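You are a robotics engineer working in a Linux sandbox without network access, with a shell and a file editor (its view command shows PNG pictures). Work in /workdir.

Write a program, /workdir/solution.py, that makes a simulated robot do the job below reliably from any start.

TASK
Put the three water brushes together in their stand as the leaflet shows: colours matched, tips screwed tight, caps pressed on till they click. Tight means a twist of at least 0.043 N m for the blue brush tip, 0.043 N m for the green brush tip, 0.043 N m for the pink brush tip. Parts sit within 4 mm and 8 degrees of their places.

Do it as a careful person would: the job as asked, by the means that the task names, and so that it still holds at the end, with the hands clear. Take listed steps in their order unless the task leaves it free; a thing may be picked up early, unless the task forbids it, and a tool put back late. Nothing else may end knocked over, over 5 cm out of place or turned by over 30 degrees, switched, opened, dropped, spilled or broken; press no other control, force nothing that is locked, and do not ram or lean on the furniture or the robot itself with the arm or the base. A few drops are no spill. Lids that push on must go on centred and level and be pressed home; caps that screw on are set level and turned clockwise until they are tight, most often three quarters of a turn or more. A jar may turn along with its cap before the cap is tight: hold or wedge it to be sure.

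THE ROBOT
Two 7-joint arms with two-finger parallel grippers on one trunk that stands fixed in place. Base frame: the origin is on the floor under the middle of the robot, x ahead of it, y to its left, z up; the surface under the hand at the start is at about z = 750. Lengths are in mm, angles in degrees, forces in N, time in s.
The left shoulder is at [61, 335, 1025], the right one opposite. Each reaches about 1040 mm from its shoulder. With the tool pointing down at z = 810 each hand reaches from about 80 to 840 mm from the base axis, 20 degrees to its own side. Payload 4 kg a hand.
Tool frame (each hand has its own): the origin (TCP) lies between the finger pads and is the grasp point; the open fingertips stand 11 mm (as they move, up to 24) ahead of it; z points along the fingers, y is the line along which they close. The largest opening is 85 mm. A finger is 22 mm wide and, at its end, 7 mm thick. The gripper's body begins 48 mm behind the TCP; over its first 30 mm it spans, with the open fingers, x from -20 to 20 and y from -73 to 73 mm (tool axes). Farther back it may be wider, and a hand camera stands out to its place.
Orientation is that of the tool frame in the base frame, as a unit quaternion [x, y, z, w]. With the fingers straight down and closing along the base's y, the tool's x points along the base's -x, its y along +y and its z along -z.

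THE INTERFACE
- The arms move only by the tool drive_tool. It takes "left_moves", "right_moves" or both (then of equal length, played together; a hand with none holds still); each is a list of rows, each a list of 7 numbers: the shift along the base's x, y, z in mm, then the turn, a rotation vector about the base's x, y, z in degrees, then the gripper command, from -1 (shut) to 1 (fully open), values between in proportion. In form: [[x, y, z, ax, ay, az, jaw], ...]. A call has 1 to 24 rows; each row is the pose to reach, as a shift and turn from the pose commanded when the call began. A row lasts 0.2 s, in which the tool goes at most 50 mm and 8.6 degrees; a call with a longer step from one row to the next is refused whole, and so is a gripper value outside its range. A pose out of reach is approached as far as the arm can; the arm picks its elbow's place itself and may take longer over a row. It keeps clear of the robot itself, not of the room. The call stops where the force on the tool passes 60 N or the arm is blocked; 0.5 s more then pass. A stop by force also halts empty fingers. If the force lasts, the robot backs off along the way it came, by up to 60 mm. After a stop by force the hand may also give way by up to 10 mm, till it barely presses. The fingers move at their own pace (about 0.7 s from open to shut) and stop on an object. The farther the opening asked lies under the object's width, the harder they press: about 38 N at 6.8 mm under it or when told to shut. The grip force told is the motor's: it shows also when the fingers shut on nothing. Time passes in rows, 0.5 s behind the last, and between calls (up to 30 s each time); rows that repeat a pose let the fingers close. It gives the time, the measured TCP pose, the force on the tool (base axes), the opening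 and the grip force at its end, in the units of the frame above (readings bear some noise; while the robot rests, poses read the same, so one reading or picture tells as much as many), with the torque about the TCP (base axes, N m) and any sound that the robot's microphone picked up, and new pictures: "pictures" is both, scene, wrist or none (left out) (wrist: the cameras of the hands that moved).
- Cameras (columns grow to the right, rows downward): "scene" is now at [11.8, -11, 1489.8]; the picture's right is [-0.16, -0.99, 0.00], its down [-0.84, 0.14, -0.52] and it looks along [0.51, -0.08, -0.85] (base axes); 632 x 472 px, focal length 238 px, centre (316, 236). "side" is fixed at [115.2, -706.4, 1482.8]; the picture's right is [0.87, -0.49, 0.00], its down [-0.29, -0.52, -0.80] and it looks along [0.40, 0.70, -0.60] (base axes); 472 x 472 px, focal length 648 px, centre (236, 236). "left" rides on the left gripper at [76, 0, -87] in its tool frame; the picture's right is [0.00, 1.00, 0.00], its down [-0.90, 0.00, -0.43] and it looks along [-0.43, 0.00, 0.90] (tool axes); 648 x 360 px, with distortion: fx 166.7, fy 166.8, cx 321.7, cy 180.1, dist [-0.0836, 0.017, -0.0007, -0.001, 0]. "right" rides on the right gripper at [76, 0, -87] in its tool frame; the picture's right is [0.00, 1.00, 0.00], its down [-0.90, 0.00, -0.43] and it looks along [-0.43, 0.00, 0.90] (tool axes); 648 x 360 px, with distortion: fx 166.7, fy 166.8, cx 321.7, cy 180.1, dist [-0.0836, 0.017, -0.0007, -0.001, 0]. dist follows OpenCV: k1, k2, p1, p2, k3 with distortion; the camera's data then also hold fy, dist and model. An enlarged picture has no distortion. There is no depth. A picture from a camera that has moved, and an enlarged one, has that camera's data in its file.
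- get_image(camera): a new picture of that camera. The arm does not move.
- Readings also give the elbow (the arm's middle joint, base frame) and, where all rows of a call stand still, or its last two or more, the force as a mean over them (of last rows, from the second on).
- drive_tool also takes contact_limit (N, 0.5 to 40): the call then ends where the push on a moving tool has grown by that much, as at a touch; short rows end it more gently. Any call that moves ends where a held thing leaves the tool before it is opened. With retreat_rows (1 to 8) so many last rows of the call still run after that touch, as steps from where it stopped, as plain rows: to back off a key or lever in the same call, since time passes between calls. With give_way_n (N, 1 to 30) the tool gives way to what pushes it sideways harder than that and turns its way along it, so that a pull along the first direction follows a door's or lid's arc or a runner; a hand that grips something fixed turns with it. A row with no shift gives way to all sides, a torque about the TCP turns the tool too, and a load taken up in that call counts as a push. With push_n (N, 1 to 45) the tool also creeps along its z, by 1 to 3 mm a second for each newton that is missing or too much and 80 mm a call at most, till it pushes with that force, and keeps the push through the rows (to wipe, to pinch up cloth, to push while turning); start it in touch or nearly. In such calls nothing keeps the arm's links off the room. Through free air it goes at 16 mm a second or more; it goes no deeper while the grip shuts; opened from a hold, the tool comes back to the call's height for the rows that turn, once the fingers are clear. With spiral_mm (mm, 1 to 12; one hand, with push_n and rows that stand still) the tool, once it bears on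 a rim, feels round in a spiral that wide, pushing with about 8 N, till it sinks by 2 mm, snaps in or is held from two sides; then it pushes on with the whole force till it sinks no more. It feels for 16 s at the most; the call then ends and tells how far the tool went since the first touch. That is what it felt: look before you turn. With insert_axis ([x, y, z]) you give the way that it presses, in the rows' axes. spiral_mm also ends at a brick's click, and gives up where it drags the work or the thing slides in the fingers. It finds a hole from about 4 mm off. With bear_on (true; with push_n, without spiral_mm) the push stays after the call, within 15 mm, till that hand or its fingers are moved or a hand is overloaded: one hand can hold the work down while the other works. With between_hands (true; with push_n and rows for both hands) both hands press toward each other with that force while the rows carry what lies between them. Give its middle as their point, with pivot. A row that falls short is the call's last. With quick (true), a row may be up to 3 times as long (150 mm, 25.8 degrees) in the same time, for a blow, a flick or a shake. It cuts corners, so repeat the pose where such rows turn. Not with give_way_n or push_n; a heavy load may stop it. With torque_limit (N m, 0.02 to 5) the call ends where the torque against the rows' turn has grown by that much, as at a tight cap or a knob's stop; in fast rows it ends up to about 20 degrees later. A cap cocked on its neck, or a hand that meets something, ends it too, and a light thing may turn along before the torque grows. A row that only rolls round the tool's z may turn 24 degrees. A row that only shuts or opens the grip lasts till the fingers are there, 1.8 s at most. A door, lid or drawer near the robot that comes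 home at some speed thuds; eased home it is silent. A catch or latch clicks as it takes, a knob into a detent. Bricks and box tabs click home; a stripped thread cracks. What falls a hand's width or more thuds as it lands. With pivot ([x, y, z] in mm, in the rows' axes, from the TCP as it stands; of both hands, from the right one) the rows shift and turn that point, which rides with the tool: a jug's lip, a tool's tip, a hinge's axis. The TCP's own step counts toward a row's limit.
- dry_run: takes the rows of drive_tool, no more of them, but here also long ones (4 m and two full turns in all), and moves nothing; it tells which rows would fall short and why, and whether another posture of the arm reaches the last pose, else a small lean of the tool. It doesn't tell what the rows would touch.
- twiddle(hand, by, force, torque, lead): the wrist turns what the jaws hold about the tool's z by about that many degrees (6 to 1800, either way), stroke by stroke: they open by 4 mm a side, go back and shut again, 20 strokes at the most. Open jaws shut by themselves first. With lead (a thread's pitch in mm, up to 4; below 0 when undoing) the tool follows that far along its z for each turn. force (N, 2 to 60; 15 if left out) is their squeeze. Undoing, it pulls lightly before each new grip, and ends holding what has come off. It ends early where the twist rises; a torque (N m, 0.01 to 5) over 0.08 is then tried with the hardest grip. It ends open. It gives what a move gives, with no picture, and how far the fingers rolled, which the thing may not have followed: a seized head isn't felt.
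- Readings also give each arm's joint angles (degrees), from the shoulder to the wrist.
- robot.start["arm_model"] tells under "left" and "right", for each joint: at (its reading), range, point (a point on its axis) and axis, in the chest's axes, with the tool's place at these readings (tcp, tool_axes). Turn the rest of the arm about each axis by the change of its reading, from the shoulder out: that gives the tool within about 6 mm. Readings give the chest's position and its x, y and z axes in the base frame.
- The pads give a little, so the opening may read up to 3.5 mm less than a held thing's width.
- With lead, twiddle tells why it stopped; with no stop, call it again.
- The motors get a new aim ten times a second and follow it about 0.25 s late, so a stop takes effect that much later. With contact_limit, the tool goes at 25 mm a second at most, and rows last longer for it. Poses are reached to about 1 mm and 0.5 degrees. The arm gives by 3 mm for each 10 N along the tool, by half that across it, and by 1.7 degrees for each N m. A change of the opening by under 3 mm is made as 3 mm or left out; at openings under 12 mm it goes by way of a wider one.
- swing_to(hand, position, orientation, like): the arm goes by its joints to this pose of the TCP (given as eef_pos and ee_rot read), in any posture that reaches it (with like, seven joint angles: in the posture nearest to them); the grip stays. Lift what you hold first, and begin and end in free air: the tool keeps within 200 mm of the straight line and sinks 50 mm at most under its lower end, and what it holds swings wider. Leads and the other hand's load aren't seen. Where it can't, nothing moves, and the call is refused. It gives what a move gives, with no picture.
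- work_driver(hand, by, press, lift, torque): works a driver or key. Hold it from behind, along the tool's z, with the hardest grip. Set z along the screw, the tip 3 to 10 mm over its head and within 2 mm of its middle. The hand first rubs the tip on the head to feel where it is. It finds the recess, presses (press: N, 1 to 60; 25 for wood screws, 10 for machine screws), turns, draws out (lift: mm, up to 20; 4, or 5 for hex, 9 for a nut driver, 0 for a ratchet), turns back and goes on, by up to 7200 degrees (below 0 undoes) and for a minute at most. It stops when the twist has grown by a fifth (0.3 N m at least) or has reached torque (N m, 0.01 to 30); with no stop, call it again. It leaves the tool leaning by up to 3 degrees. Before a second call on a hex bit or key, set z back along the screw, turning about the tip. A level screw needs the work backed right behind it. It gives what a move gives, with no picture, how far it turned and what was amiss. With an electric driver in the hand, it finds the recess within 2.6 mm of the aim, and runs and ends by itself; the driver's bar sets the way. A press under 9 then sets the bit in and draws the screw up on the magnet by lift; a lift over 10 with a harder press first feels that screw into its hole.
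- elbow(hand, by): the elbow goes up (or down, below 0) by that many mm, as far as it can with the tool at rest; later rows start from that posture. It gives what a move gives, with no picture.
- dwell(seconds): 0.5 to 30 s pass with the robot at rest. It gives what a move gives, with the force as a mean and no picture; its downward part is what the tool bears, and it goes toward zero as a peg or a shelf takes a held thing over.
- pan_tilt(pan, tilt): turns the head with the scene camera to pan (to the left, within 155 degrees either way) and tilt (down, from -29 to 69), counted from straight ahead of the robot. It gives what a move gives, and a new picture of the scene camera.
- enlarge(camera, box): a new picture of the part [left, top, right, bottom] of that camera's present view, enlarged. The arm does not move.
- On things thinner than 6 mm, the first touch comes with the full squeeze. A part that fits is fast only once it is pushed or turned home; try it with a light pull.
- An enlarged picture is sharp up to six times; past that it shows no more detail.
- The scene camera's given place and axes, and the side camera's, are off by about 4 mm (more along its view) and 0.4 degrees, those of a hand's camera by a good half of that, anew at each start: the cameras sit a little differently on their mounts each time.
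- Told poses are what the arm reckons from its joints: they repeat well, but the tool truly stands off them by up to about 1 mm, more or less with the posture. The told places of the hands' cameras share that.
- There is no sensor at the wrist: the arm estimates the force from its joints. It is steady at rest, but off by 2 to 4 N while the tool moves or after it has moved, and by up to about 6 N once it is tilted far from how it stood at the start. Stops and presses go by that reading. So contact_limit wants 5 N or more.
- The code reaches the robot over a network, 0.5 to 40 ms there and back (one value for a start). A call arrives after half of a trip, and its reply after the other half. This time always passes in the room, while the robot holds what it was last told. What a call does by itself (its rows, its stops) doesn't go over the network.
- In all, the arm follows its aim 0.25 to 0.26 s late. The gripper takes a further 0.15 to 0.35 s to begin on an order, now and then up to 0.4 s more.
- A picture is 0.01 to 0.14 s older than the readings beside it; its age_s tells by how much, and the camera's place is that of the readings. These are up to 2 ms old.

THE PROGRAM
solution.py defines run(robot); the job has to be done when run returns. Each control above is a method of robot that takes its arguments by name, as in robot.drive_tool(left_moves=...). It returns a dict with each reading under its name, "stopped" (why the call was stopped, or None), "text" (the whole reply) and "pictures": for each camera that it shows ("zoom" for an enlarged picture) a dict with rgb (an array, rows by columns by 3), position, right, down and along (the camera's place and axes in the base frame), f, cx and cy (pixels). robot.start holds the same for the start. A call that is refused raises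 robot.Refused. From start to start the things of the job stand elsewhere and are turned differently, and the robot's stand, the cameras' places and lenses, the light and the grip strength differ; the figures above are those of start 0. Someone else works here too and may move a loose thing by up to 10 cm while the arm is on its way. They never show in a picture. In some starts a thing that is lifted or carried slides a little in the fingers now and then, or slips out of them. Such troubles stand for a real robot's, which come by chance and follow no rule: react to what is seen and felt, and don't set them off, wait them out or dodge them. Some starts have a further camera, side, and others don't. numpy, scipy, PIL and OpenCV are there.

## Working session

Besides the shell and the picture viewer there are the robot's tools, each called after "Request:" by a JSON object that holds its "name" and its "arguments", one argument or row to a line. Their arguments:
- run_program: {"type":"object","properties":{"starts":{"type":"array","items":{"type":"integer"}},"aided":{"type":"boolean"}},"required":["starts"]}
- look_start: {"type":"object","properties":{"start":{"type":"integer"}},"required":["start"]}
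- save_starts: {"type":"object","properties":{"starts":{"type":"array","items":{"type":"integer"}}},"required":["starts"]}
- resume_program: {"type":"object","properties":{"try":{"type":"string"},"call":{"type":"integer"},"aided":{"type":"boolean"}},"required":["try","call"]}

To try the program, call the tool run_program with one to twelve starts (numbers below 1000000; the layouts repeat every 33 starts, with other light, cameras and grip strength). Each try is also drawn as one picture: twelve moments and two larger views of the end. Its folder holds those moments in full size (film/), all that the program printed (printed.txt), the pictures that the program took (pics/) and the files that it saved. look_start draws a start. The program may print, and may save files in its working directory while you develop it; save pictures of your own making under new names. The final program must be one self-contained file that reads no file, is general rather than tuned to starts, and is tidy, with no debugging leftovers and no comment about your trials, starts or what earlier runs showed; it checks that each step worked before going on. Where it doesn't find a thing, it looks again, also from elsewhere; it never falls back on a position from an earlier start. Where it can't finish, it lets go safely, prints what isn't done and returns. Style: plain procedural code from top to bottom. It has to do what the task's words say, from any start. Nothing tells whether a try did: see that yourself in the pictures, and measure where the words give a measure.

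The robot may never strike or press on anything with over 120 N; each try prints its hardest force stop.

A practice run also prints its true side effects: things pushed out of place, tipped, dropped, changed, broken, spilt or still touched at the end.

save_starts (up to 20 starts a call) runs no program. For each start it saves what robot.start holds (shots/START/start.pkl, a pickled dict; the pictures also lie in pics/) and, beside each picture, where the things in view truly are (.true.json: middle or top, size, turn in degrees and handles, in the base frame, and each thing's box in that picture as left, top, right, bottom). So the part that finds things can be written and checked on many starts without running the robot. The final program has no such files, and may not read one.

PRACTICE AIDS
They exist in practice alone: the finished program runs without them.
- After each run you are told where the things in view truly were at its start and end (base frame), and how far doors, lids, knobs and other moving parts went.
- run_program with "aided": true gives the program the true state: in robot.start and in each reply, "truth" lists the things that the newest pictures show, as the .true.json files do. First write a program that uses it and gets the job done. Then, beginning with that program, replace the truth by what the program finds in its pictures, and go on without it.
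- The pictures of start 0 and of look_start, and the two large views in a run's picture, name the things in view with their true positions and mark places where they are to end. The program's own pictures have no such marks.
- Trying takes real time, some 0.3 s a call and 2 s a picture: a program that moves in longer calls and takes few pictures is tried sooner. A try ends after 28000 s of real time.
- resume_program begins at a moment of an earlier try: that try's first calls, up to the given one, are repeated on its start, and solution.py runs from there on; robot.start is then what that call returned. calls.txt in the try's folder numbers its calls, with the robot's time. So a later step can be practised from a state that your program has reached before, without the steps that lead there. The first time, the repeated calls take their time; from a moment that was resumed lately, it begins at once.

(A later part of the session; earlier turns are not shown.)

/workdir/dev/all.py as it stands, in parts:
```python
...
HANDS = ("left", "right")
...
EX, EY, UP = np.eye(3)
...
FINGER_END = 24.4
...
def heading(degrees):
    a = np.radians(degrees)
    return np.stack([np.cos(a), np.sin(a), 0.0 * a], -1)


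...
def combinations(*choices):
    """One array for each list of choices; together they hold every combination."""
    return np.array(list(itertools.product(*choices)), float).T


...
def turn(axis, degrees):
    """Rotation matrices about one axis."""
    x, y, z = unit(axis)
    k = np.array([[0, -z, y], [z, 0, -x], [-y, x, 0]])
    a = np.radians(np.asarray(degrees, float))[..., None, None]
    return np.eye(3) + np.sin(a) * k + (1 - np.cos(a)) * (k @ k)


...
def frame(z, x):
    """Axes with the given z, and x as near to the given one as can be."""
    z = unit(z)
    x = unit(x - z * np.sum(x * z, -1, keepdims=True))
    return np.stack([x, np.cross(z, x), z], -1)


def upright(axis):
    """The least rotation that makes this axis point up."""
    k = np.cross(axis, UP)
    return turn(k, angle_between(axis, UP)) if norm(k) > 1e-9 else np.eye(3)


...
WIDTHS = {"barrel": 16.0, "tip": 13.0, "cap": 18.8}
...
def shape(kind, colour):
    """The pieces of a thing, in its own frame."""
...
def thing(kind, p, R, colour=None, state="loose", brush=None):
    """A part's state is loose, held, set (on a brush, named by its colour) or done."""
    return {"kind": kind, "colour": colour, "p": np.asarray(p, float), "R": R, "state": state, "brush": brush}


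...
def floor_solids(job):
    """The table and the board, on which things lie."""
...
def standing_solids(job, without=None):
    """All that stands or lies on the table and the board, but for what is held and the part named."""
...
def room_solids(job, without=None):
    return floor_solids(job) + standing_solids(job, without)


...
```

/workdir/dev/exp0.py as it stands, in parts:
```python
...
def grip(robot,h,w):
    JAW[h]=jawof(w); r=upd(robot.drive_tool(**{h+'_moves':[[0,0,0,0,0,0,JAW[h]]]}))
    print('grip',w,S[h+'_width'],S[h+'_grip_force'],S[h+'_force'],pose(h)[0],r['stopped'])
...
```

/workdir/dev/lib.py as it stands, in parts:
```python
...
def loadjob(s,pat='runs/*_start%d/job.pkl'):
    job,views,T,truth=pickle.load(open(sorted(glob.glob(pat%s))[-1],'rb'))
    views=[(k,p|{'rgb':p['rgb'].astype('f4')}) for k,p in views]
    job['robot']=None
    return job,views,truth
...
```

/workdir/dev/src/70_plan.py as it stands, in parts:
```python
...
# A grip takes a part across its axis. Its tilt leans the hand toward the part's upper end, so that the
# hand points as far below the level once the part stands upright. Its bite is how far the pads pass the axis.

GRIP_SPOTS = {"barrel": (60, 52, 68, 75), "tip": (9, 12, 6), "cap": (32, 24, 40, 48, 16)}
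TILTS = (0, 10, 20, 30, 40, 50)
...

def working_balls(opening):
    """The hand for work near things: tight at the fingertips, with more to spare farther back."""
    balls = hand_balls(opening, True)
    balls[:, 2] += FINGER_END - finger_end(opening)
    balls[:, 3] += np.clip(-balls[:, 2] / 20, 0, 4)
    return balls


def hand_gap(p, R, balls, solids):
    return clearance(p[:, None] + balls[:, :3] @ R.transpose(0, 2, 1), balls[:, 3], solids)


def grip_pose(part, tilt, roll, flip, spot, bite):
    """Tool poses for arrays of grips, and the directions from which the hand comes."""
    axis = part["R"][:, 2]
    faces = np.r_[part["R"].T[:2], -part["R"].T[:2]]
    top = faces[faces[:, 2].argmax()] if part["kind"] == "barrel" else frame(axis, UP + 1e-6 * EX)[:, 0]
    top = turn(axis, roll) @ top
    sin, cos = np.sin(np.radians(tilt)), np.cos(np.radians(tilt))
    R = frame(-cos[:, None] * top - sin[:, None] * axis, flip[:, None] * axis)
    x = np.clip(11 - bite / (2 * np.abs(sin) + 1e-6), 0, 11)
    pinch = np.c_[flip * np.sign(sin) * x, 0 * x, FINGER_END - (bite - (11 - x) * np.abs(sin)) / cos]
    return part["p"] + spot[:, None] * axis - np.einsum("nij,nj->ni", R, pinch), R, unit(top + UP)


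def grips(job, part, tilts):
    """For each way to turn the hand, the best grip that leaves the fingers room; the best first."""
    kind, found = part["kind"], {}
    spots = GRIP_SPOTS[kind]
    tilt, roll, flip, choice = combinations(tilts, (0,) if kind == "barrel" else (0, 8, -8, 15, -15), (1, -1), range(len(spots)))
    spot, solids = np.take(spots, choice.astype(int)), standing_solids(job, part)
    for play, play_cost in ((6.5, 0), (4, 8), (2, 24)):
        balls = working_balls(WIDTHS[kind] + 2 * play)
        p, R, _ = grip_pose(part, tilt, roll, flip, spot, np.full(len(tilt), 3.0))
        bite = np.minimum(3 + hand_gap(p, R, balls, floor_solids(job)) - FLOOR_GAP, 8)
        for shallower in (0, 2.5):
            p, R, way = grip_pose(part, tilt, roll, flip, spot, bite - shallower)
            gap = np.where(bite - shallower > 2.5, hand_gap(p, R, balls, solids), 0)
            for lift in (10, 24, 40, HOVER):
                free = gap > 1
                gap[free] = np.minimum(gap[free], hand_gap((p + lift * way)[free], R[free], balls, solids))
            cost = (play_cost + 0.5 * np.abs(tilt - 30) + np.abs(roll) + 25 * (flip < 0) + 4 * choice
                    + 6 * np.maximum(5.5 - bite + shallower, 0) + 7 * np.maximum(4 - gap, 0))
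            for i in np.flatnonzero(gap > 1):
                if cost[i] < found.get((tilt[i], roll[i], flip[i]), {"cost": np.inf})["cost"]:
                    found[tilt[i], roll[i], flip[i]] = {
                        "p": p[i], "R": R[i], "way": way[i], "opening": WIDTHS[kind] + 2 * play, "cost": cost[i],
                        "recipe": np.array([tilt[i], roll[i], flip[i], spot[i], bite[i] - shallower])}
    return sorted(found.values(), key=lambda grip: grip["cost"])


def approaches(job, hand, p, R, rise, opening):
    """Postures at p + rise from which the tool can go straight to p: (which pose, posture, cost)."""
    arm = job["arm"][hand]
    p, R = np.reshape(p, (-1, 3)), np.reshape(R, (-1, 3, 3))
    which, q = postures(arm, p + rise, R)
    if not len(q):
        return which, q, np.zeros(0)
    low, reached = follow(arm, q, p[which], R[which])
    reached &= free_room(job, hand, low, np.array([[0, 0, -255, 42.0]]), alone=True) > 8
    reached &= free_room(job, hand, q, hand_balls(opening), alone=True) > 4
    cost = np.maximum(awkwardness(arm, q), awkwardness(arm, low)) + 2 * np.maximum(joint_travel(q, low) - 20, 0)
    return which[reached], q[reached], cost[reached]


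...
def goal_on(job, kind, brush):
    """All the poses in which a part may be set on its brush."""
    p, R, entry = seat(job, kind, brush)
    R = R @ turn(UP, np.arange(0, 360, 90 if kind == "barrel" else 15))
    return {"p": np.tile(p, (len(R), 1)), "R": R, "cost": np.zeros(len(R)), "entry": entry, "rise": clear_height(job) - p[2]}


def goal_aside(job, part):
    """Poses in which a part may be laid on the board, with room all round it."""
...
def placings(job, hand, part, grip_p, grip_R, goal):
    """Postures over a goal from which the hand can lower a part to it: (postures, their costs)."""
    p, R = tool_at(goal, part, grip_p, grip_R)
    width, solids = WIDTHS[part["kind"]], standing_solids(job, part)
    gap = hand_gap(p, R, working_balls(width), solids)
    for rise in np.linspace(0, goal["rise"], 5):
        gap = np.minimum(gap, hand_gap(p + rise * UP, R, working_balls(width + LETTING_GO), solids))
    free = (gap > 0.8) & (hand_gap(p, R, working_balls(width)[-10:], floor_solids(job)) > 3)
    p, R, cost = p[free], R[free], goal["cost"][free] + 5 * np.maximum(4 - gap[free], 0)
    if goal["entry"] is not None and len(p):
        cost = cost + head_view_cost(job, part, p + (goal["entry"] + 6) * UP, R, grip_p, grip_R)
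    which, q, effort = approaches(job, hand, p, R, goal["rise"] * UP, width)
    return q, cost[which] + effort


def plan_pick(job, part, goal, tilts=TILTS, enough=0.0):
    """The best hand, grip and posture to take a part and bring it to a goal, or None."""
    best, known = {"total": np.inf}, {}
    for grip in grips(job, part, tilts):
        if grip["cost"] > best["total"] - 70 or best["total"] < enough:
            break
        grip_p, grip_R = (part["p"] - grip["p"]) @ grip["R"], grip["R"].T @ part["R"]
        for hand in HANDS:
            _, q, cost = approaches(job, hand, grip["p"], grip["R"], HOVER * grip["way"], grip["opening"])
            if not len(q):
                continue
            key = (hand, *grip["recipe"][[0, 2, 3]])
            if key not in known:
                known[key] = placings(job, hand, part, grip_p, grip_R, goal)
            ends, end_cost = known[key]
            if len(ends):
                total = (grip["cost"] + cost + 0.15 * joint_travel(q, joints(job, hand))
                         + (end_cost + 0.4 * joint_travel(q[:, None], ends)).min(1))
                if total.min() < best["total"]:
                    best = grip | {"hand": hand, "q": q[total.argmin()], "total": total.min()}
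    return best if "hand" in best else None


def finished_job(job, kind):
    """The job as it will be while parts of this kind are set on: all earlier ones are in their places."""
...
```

View /workdir/dev/o.png

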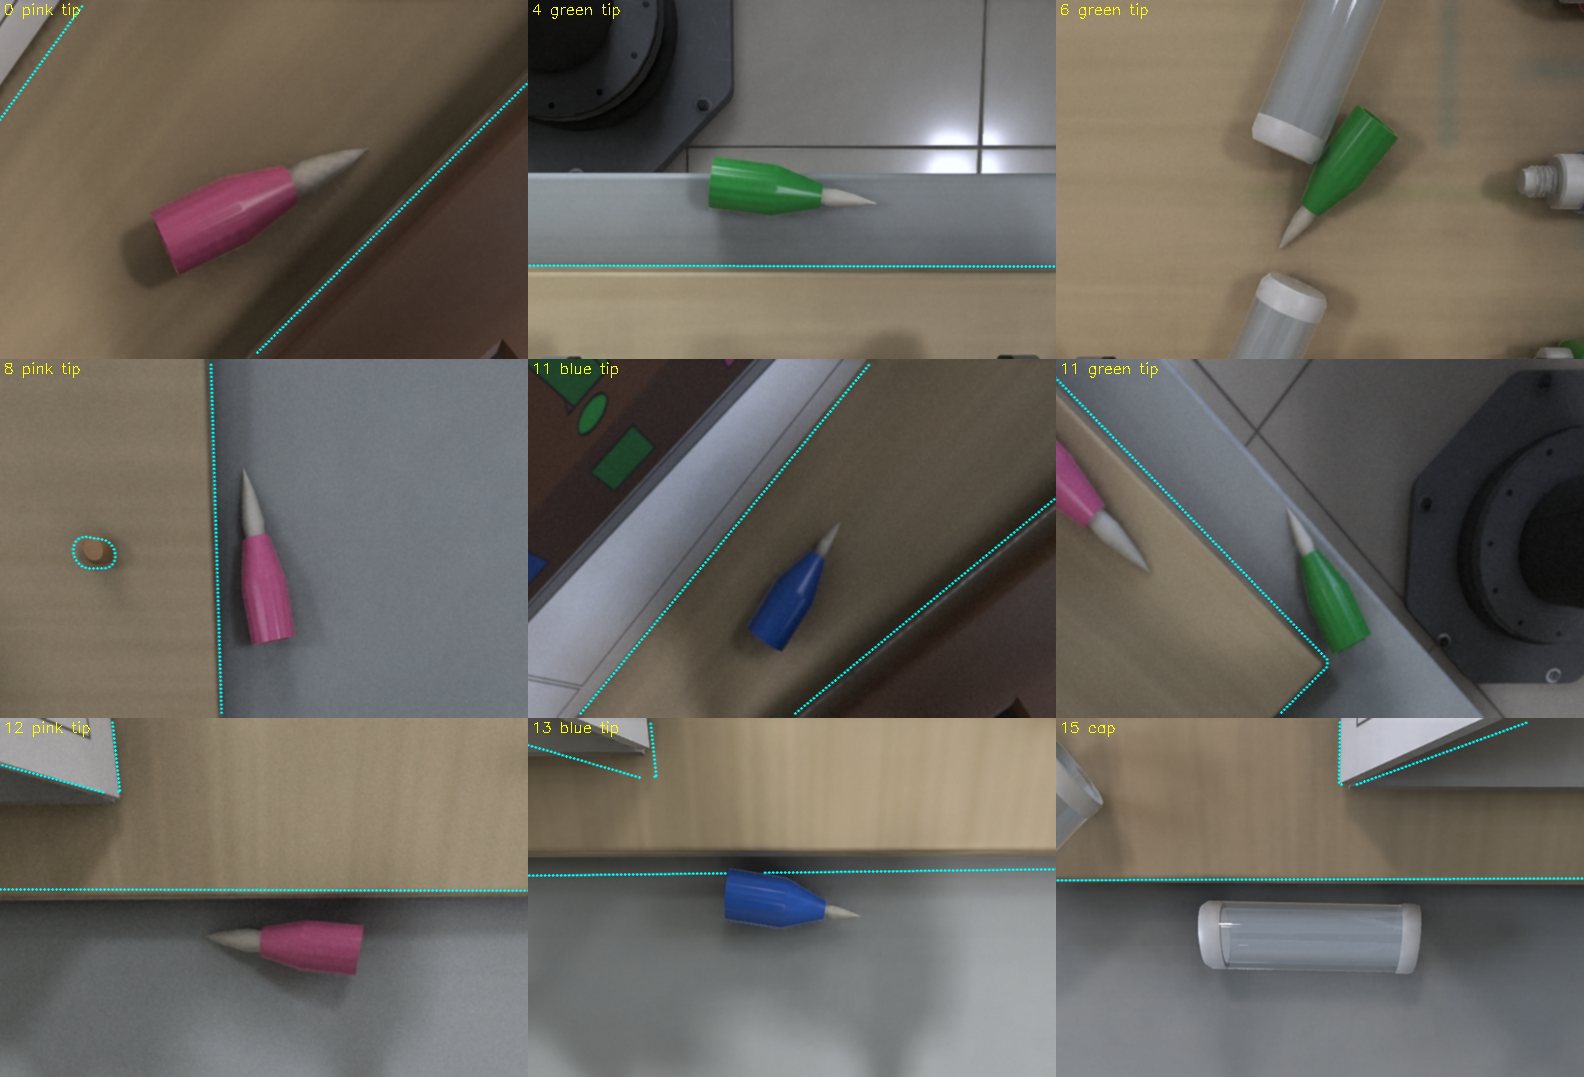

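```bash
cd /workdir && python3 - <<'E'
s=open('dev/src/70_plan.py').read()
a=s.index('GRIP_SPOTS ='); b=s.index('def working_balls')
s=s[:a]+'''# A firm grip is good for setting a part on; a makeshift one only for getting it out of a tight place.

GRIP_SPOTS = {"barrel": (60, 52, 68, 75), "tip": (9, 12, 6), "cap": (32, 24, 40, 48, 16)}
SPARE_SPOTS = {"barrel": (40, 25, 10), "tip": (1, -4), "cap": (56, 5)}
FIRM = {"tilts": (0, 10, 20, 30, 40, 50), "rolls": (0, 8, -8, 15, -15), "flips": (1, -1), "bite": 3.0}
MAKESHIFT = FIRM | {"tilts": (0, 15, -15, 30, -30, 45, -45), "rolls": (0, 10, -10, 17, -17, 23, -23, 28, -28), "bite": -2.5}
HOVER, LETTING_GO = 50.0, 11.0


'''+s[b:]
a=s.index('def grip_pose'); b=s.index('def approaches')
s=s[:a]+'''def grip_pose(part, tilt, roll, flip, spot, bite):
    """Tool poses for arrays of grips, and the side of the part from which the pads come."""
    axis = part["R"][:, 2]
    faces = np.r_[part["R"].T[:2], -part["R"].T[:2]]
    top = faces[faces[:, 2].argmax()] if part["kind"] == "barrel" else frame(axis, UP + 1e-6 * EX)[:, 0]
    top = turn(axis, roll) @ top
    sin, cos = np.sin(np.radians(tilt)), np.cos(np.radians(tilt))
    R = frame(-cos[:, None] * top - sin[:, None] * axis, flip[:, None] * axis)
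    x = np.clip(11 - np.maximum(bite, 1) / (2 * np.abs(sin) + 1e-6), 0, 11)
    pinch = np.c_[flip * np.sign(sin) * x, 0 * x, FINGER_END - (bite - (11 - x) * np.abs(sin)) / cos]
    return part["p"] + spot[:, None] * axis - np.einsum("nij,nj->ni", R, pinch), R, top


def deepest_bites(job, part, ways, balls, least):
    """For arrays of tilt, roll, flip and spot: the deepest bite that leaves the fingertips room, or -inf."""
    balls, solids, found = balls[balls[:, 2] > 0], room_solids(job, part), np.full(ways.shape[1], -np.inf)
    for bite in (8, 7, 6, 5, 4.5, 4, 3.5, 3, 2.5, 2, 1.5, 1, 0.5, 0, -0.5, -1, -1.5, -2, -2.5):
        left = np.flatnonzero(np.isinf(found) & (bite >= least) & ((ways[0] == 0) | (bite > 2)))
        if len(left):
            p, R, _ = grip_pose(part, *ways[:, left], np.full(len(left), bite))
            found[left[hand_gap(p, R, balls, solids) > np.clip(bite - 1.8, 0.4, 1.7)]] = bite
    return found


def grips(job, part, style):
    """For each way to turn the hand, the best grip that leaves it room; the best first."""
    kind, found, solids = part["kind"], {}, standing_solids(job, part)
    spots = GRIP_SPOTS[kind] + SPARE_SPOTS[kind] * (style["bite"] < 0)
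    for play, play_cost in ((6.5, 0), (4, 8), (2, 24)):
        balls = working_balls(WIDTHS[kind] + 2 * play)
        ways = combinations(style["tilts"], (0,) if kind == "barrel" else style["rolls"], style["flips"], spots)
        bite = deepest_bites(job, part, ways, balls, style["bite"])
        (tilt, roll, flip, spot), bite = ways[:, np.isfinite(bite)], bite[np.isfinite(bite)]
        p, R, top = grip_pose(part, tilt, roll, flip, spot, bite)
        gap = np.minimum(hand_gap(p, R, balls, solids), hand_gap(p + 8 * top, R, balls, solids))
        free = (gap > 0.4) & (hand_gap(p, R, balls[balls[:, 2] < 0], floor_solids(job)) > 1)
        cost = (play_cost + 0.5 * np.abs(tilt - 30) + np.abs(roll) + 25 * (flip < 0) + 0.5 * np.abs(spot - spots[0])
                + 6 * np.maximum(5.5 - bite, 0) + 20 * np.maximum(2 - bite, 0) + 7 * np.maximum(4 - gap, 0))
        for i in np.flatnonzero(free):
            key = tilt[i], roll[i], flip[i]
            if key not in found or cost[i] < found[key]["cost"]:
                found[key] = {"p": p[i], "R": R[i], "near": p[i] + 8 * top[i], "opening": WIDTHS[kind] + 2 * play,
                              "bite": bite[i], "spot": spot[i], "cost": cost[i],
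                              "style": style | {"tilts": key[:1], "rolls": key[1:2], "flips": key[2:]}}
    return sorted(found.values(), key=lambda grip: grip["cost"])


'''+s[b:]
s=s.replace('''    gap = hand_gap(p, R, working_balls(width), solids)
    for rise in np.linspace(0, goal["rise"], 5):
        gap = np.minimum(gap, hand_gap(p + rise * UP, R, working_balls(width + LETTING_GO), solids))
    free = (gap > 0.8) & (hand_gap(p, R, working_balls(width)[-10:], floor_solids(job)) > 3)
''','''    balls = np.r_[working_balls(width), working_balls(width + LETTING_GO)]
    gap = hand_gap(p, R, balls, solids)
    free = (gap > 0.8) & (hand_gap(p, R, balls[balls[:, 2] < -20], floor_solids(job)) > 1)
''')
s=s.replace("tilts=TILTS, enough=0.0","style=FIRM, enough=0.0").replace("for grip in grips(job, part, tilts):","for grip in grips(job, part, style):")
s=s.replace('''HOVER * grip["way"], grip["opening"])''','''grip["near"] - grip["p"] + HOVER * UP, grip["opening"])''')
s=s.replace('''key = (hand, *grip["recipe"][[0, 2, 3]])''','''key = hand, grip["style"]["tilts"], grip["style"]["flips"], grip["spot"]''')
s=s.replace('''once the part stands upright. Its bite is how far the pads pass the axis.

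''','''once the part stands upright. Its bite is how far the pads pass the axis.
''')
open('dev/src/70_plan.py','w').write(s)
E
cat > dev/t13.py <<'E'
exec(open('/workdir/dev/lib.py').read())
fits=pickle.load(open('/tmp/fits.pkl','rb'))
def goodjob(s):
    job,views,truth=loadjob(s)
    for s2,k,g,c,n in fits:
        if s2==s: job['parts'][k]=g
    for p in job['parts']: p['brush']=None
    b=[t for t in truth if 'board' in t['name']][0]
    job['board']=thing('board',np.array(b['centre'])-260*heading(b['yaw']+90),turn(UP,b['yaw']+90)); job['table_z']=750.; job['stand']['p'][2]=798
    for h in HANDS: job['now'][h+'_joint angles']=job['parked'][h]
    return job
def say(pl,part): return 'NONE' if pl is None else '%s t%d r%d f%d s%d b%.1f o%d %d'%(pl['hand'][0],pl['style']['tilts'][0],pl['style']['rolls'][0],pl['style']['flips'][0],pl['spot'],pl['bite'],pl['opening']-WIDTHS[part['kind']],pl['total'])
if sys.argv[0].endswith('t13.py'):
  for s in map(int,sys.argv[1:]):
    job=goodjob(s); out=[]; t0=time.time()
    for part in job['parts']:
        later=finished_job(job,part['kind'])
        pl=plan_pick(later,part,goal_on(later,part['kind'],part['colour'] or 'green'))
        if pl is None or pl['total']>140:
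            out.append('%s%s:'%(part['kind'][0],(part['colour'] or ' ')[0])+say(pl,part))
        if pl is None: out[-1]+=' -> '+say(plan_pick(job,part,goal_aside(job,part),MAKESHIFT),part)
    print(s,' | '.join(out),'%.0fs'%(time.time()-t0),flush=True)
E
(python3 dev/t13.py 0 1 4 5 6 7 8 > /tmp/a.txt 2>&1 &  python3 dev/t13.py 9 11 12 13 14 15 16 > /tmp/b.txt 2>&1; wait); cat /tmp/a.txt /tmp/b.txt
```

```text
0 tp:NONE -> r t15 r-10 f1 s-4 b3.5 o8 109 5s
1 tb:l t0 r0 f1 s9 b4.0 o13 143 | tg:l t30 r15 f1 s6 b3.0 o8 205 | tp:r t40 r0 f-1 s9 b6.0 o13 145 8s
4 tg:NONE -> r t-15 r-10 f1 s9 b2.5 o8 127 7s
5 tp:r t40 r-8 f1 s9 b3.0 o13 153 | c :l t20 r15 f-1 s40 b3.0 o8 146 6s
6 bg:r t20 r0 f1 s60 b5.0 o8 141 | tg:NONE -> r t0 r-28 f1 s-4 b-2.5 o13 315 8s
7  7s
8 tg:r t30 r0 f1 s12 b3.0 o4 164 | tp:NONE -> l t-15 r17 f1 s-4 b3.0 o13 124 | c :l t20 r-8 f1 s32 b4.5 o8 141 6s
9  6s
11 bg:r t10 r0 f1 s60 b5.0 o13 149 | tb:NONE -> NONE | tg:NONE -> l t30 r23 f1 s-4 b2.5 o8 165 7s
12 tp:NONE -> l t-15 r-17 f1 s-4 b2.5 o13 160 7s
13 tb:NONE -> l t0 r23 f1 s12 b-2.0 o8 271 6s
14 bg:l t20 r0 f1 s60 b5.0 o8 150 | c :r t20 r-8 f-1 s16 b4.0 o8 171 7s
15 c :NONE -> r t0 r-17 f1 s40 b1.5 o13 138 5s
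16  6s
```

```bash
cd /workdir && ls dev dev/src && wc -l dev/src/*.py && cat dev/build.sh
```

```text
dev:
all.py
build.sh
exp0.py
exp1.py
exp2.py
exp3.py
exp4.py
exp5.py
exp6.py
exp7.py
exp8.py
exp9.py
f.py
h.py
k.py
kin0.py
lib.py
lib0.py
m.py
m_side_a.png
m_side_b.png
mont.py
o.png
o2.png
src
t1.py
t10.py
t11.py
t12.py
t13.py
t14.py
t2.py
t3.py
t4.py
t5.py
t6.py
t7.py
t8.py
t9.py
tv.py

dev/src:
10_head.py
15_things.py
20_arms.py
30_move.py
40_see.py
50_find.py
60_survey.py
70_plan.py
  115 dev/src/10_head.py
  151 dev/src/15_things.py
  165 dev/src/20_arms.py
  169 dev/src/30_move.py
  287 dev/src/40_see.py
  180 dev/src/50_find.py
  138 dev/src/60_survey.py
  191 dev/src/70_plan.py
 1396 total
#!/bin/bash
# build.sh [extra files]: concatenates dev/src/*.py (+ extra) into solution.py
cd /workdir; cat dev/src/*.py "$@" > solution.py; python3 -m py_compile solution.py
```

```bash
cd /workdir && cat dev/src/10_head.py dev/src/15_things.py
```

```text
"""Puts three water brushes together in their stand: barrels, then tips, then caps.

Lengths are in mm, angles in degrees, places in the base frame unless a name says otherwise.
A part's own frame has its origin in its lower end and its z toward its upper end.
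"""
import functools
import itertools

import cv2
import numpy as np
from scipy.spatial import ConvexHull
from scipy.spatial.transform import Rotation

HANDS = ("left", "right")
OTHER = {"left": "right", "right": "left"}
SIDE = {"left": 1, "right": -1}
KINDS = ("barrel", "tip", "cap")
COLOURS = ("blue", "green", "pink")
EX, EY, UP = np.eye(3)

# The gripper.
FULL_OPENING = 85.2
FINGER_END = 24.4
HAND_CAMERA = np.array([76.0, 0.0, -87.0])


class Setback(Exception):
    """A step did not work; the message says what was seen or felt."""


# ---------------------------------------------------------------- geometry

def unit(v):
    v = np.asarray(v, float)
    return v / np.linalg.norm(v, axis=-1, keepdims=True)


def norm(v):
    return np.linalg.norm(v, axis=-1)


def heading(degrees):
    a = np.radians(degrees)
    return np.stack([np.cos(a), np.sin(a), 0.0 * a], -1)


def bearing(v):
    return np.degrees(np.arctan2(v[..., 1], v[..., 0]))


def combinations(*choices):
    """One array for each list of choices; together they hold every combination."""
    return np.array(list(itertools.product(*choices)), float).T


def angle_between(a, b):
    return np.degrees(np.arccos(np.clip(np.sum(unit(a) * unit(b), -1), -1, 1)))


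def turn(axis, degrees):
    """Rotation matrices about one axis."""
    x, y, z = unit(axis)
    k = np.array([[0, -z, y], [z, 0, -x], [-y, x, 0]])
    a = np.radians(np.asarray(degrees, float))[..., None, None]
    return np.eye(3) + np.sin(a) * k + (1 - np.cos(a)) * (k @ k)


def rotvec(R):
    return Rotation.from_matrix(R).as_rotvec(degrees=True)


def from_rotvec(v):
    return Rotation.from_rotvec(v, degrees=True).as_matrix()


def frame(z, x):
    """Axes with the given z, and x as near to the given one as can be."""
    z = unit(z)
    x = unit(x - z * np.sum(x * z, -1, keepdims=True))
    return np.stack([x, np.cross(z, x), z], -1)


def upright(axis):
    """The least rotation that makes this axis point up."""
    k = np.cross(axis, UP)
    return turn(k, angle_between(axis, UP)) if norm(k) > 1e-9 else np.eye(3)


def box(p, R, half):
    return {"p": np.asarray(p, float), "R": R, "half": np.asarray(half, float)}


def rod(p, R, radius, low, high):
    """A cylinder round the z of frame (p, R), from height low to height high."""
    return box(p + R[:, 2] * (low + high) / 2, R, [radius, (high - low) / 2])


def distance(points, solid):
    """Signed distance of points from a box or a rod."""
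    d = np.abs((points - solid["p"]) @ solid["R"])
    if len(solid["half"]) == 2:
        d = np.stack([np.hypot(d[..., 0], d[..., 1]), d[..., 2]], -1)
    d = d - solid["half"]
    return norm(np.maximum(d, 0)) + np.minimum(d.max(-1), 0)


def clearance(centres, radii, solids):
    """Least gap between each set of balls and the solids; gaps over 80 mm count as 80."""
    gap = np.full(centres.shape[:-2], 80.0)
    if centres.size:
        low, high = centres.reshape(-1, 3).min(0), centres.reshape(-1, 3).max(0)
        for solid in solids:
            if norm(np.clip(solid["p"], low, high) - solid["p"]) < norm(solid["half"]) + np.max(radii) + 80:
                gap = np.minimum(gap, (distance(centres, solid) - radii).min(-1))
    return gap


# ---------------------------------------------------------------- the things of the set
# The board's frame lies in the middle of its front edge, with x toward the leaflet.
# The stand's frame lies in its middle socket's mouth, with x away from the dots and y toward blue.
# SEATS are the heights over a barrel's lower end at which parts rest before they are screwed or pressed.

BOARD_WIDTH, BOARD_DEPTH, BOARD_THICKNESS = 460.0, 520.0, 12.0
TABLE_HEIGHT, TABLE_RIM = 750.0, 30.0
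PEGS = [(x, y, radius) for x in (75.0, 145.0, 215.0) for y, radius in ((200.0, 3.5), (-200.0, 6.5))]
PEG_HEIGHT = 12.0
LEAFLET_FOOT, LEAFLET_WIDTH, LEAFLET_LENGTH, LEAFLET_LEAN = 320.0, 420.0, 324.0, 35.0
STAND_HALF = np.array([36.0, 105.0, 18.0])
SOCKETS = {"blue": 65 * EY, "green": 0 * EY, "pink": -65 * EY}
DOT_OFFSET, SOCKET_DEPTH = -23 * EX, 30.0
LENGTHS = {"barrel": 99.0, "cap": 61.0, "blue": 39.0, "green": 43.0, "pink": 46.0}
SEATS = {"barrel": 0.0, "tip": 95.0, "cap": 87.0}
THREAD_TRAVEL = 3.0
TUFTS = {"blue": 1.6, "green": 2.3, "pink": 2.9}
WIDTHS = {"barrel": 16.0, "tip": 13.0, "cap": 18.8}


def length(part):
    return LENGTHS[part["colour"] if part["kind"] == "tip" else part["kind"]]


def middle(part):
    return part["p"] + part["R"][:, 2] * length(part) / 2


def piece(points, paint):
    """A convex piece of a thing; the paint says how its outline is told from what lies behind."""
    hull = ConvexHull(points)
    centre = points.mean(0)
    return {"points": points[hull.vertices], "planes": np.unique(hull.equations.round(5), axis=0), "paint": paint,
            "centre": centre, "reach": norm(points - centre).max()}


def lathe(profile, paint, at=(0, 0, 0)):
    """A round piece from (height, radius) pairs."""
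    ring = heading(np.arange(0, 360, 12))
    return piece(np.concatenate([radius * ring + height * UP for height, radius in profile]) + at, paint)


def corners(low, high):
    return np.array([[x, y, z] for x in (low[0], high[0]) for y in (low[1], high[1]) for z in (low[2], high[2])], float)


def block(low, high, paint, rounding=0.0):
    ball = unit([[x, y, z] for x in range(-2, 3) for y in range(-2, 3) for z in range(-2, 3) if 2 in np.abs([x, y, z])])
    inner = corners(np.add(low, rounding), np.subtract(high, rounding))
    return piece((inner[:, None] + rounding * ball).reshape(-1, 3), paint)


@functools.cache
def shape(kind, colour):
    """The pieces of a thing, in its own frame."""
    if kind == "barrel":
        return [block([-8, -8, 0], [8, 8, 84], colour, 2.5), lathe([(84, 6.7), (90.4, 6.7), (91.2, 6.0)], "white"),
                lathe([(91.2, 3.85), (96.7, 3.85), (99.2, 2.8)], "white")]
    if kind == "tip":
        end, tuft = LENGTHS[colour], TUFTS[colour]
        return [lathe([(0, 6.5), (16, 6.5), (28, tuft + 0.7)], colour),
                lathe([(28, 0.9 * tuft), (28 + 0.25 * (end - 28), tuft), (end - 0.5, 0.25)], "white")]
    if kind == "cap":
        return [lathe([(0, 9.4), (5, 9.4)], "white"), lathe([(5, 9.0), (55, 9.0)], "clear"),
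                lathe([(55, 9.0), (58.5, 9.0), (61, 7.0)], "white")]
    if kind == "stand":
        dots = [lathe([(0, 8), (0.1, 8)], name, SOCKETS[name] + DOT_OFFSET) for name in COLOURS]
        return dots + [block(STAND_HALF * [-1, -1, -2], STAND_HALF * [1, 1, 0], "brown")]
    if kind == "board":
        sheet = corners([0, -LEAFLET_WIDTH / 2, 0], [4, LEAFLET_WIDTH / 2, LEAFLET_LENGTH]) @ turn(EY, LEAFLET_LEAN).T
        pegs = [lathe([(0, radius), (PEG_HEIGHT, radius)], "brown", (x, y, 0)) for x, y, radius in PEGS]
        return [block([0, -BOARD_WIDTH / 2, -BOARD_THICKNESS], [BOARD_DEPTH, BOARD_WIDTH / 2, 0], "wood"),
                piece(sheet + LEAFLET_FOOT * EX, None)] + pegs
    y, end = FULL_OPENING / 2 + 0.3, finger_end(FULL_OPENING)
    arc = np.radians(np.arange(0, 91, 15))
    rim = np.c_[6 + 5 * np.cos(arc), 0 * arc, end - 5 + 5 * np.sin(arc)]
    pad = np.concatenate([rim, rim * [-1, 1, 1], [[11, 0, end - 37.5], [-11, 0, end - 37.5]]])
    pad = np.concatenate([pad + y * EY, pad + (y + 1.5) * EY])
    return [piece(pad, "dark"), piece(pad * [1, -1, 1], "dark")]


def thing(kind, p, R, colour=None, state="loose", brush=None):
    """A part's state is loose, held, set (on a brush, named by its colour) or done."""
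    return {"kind": kind, "colour": colour, "p": np.asarray(p, float), "R": R, "state": state, "brush": brush}


def in_stand(job, brush=None):
    return [part for part in job["parts"] if part["brush"] and brush in (None, part["brush"])]


def placed(job, kind, brush):
    return next((part for part in in_stand(job, brush) if part["kind"] == kind), None)


def forget(job, parts):
    job["parts"] = [part for part in job["parts"] if not any(part is gone for gone in parts)]


def upper_end(part):
    return part["p"] + part["R"][:, 2] * length(part)


def name_of(part):
    return " ".join(word for word in (part["colour"], part["kind"]) if word)


def part_solids(part):
    p, R = part["p"], part["R"]
    if part["kind"] == "barrel":
        return [box(p + 42 * R[:, 2], R, [8, 8, 42]), rod(p, R, 6.5, 84, 91), rod(p, R, 4, 91, 99)]
    if part["kind"] == "tip":
        return [rod(p, R, 6.5, 0, 19), rod(p, R, 5, 19, 28), rod(p, R, 2.5, 28, length(part))]
    return [rod(p, R, 9.3, 0, length(part))]


def leaflet_solid(job):
    """The leaflet and the easel behind it."""
    board = job["board"]
    R = board["R"] @ turn(EY, LEAFLET_LEAN)
    half = np.array([75, LEAFLET_WIDTH / 2 + 3, LEAFLET_LENGTH / 2 + 3])
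    return box(board["p"] + LEAFLET_FOOT * board["R"][:, 0] + R @ [half[0] - 4, 0, half[2]], R, half)


def floor_solids(job):
    """The table and the board, on which things lie."""
    solids = [box([0, 0, job["table_z"] - 500], np.eye(3), [3000, 3000, 500])]
    board = job["board"]
    if board is not None:
        half = np.array([BOARD_DEPTH, BOARD_WIDTH, BOARD_THICKNESS]) / 2
        solids.append(box(board["p"] + board["R"] @ (half * [1, 0, -1]), board["R"], half))
    return solids


def standing_solids(job, without=None):
    """All that stands or lies on the table and the board, but for what is held and the part named."""
    board, stand, solids = job["board"], job["stand"], []
    if board is not None:
        solids += [rod(board["p"] + board["R"] @ [x, y, 0], board["R"], radius, 0, PEG_HEIGHT) for x, y, radius in PEGS]
        solids.append(leaflet_solid(job))
    if stand is not None:
        solids.append(box(stand["p"] - STAND_HALF[2] * UP, stand["R"], STAND_HALF))
    for part in job["parts"]:
        if part is not without and part["state"] != "held":
            solids += part_solids(part)
    return solids


def room_solids(job, without=None):
    return floor_solids(job) + standing_solids(job, without)
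```

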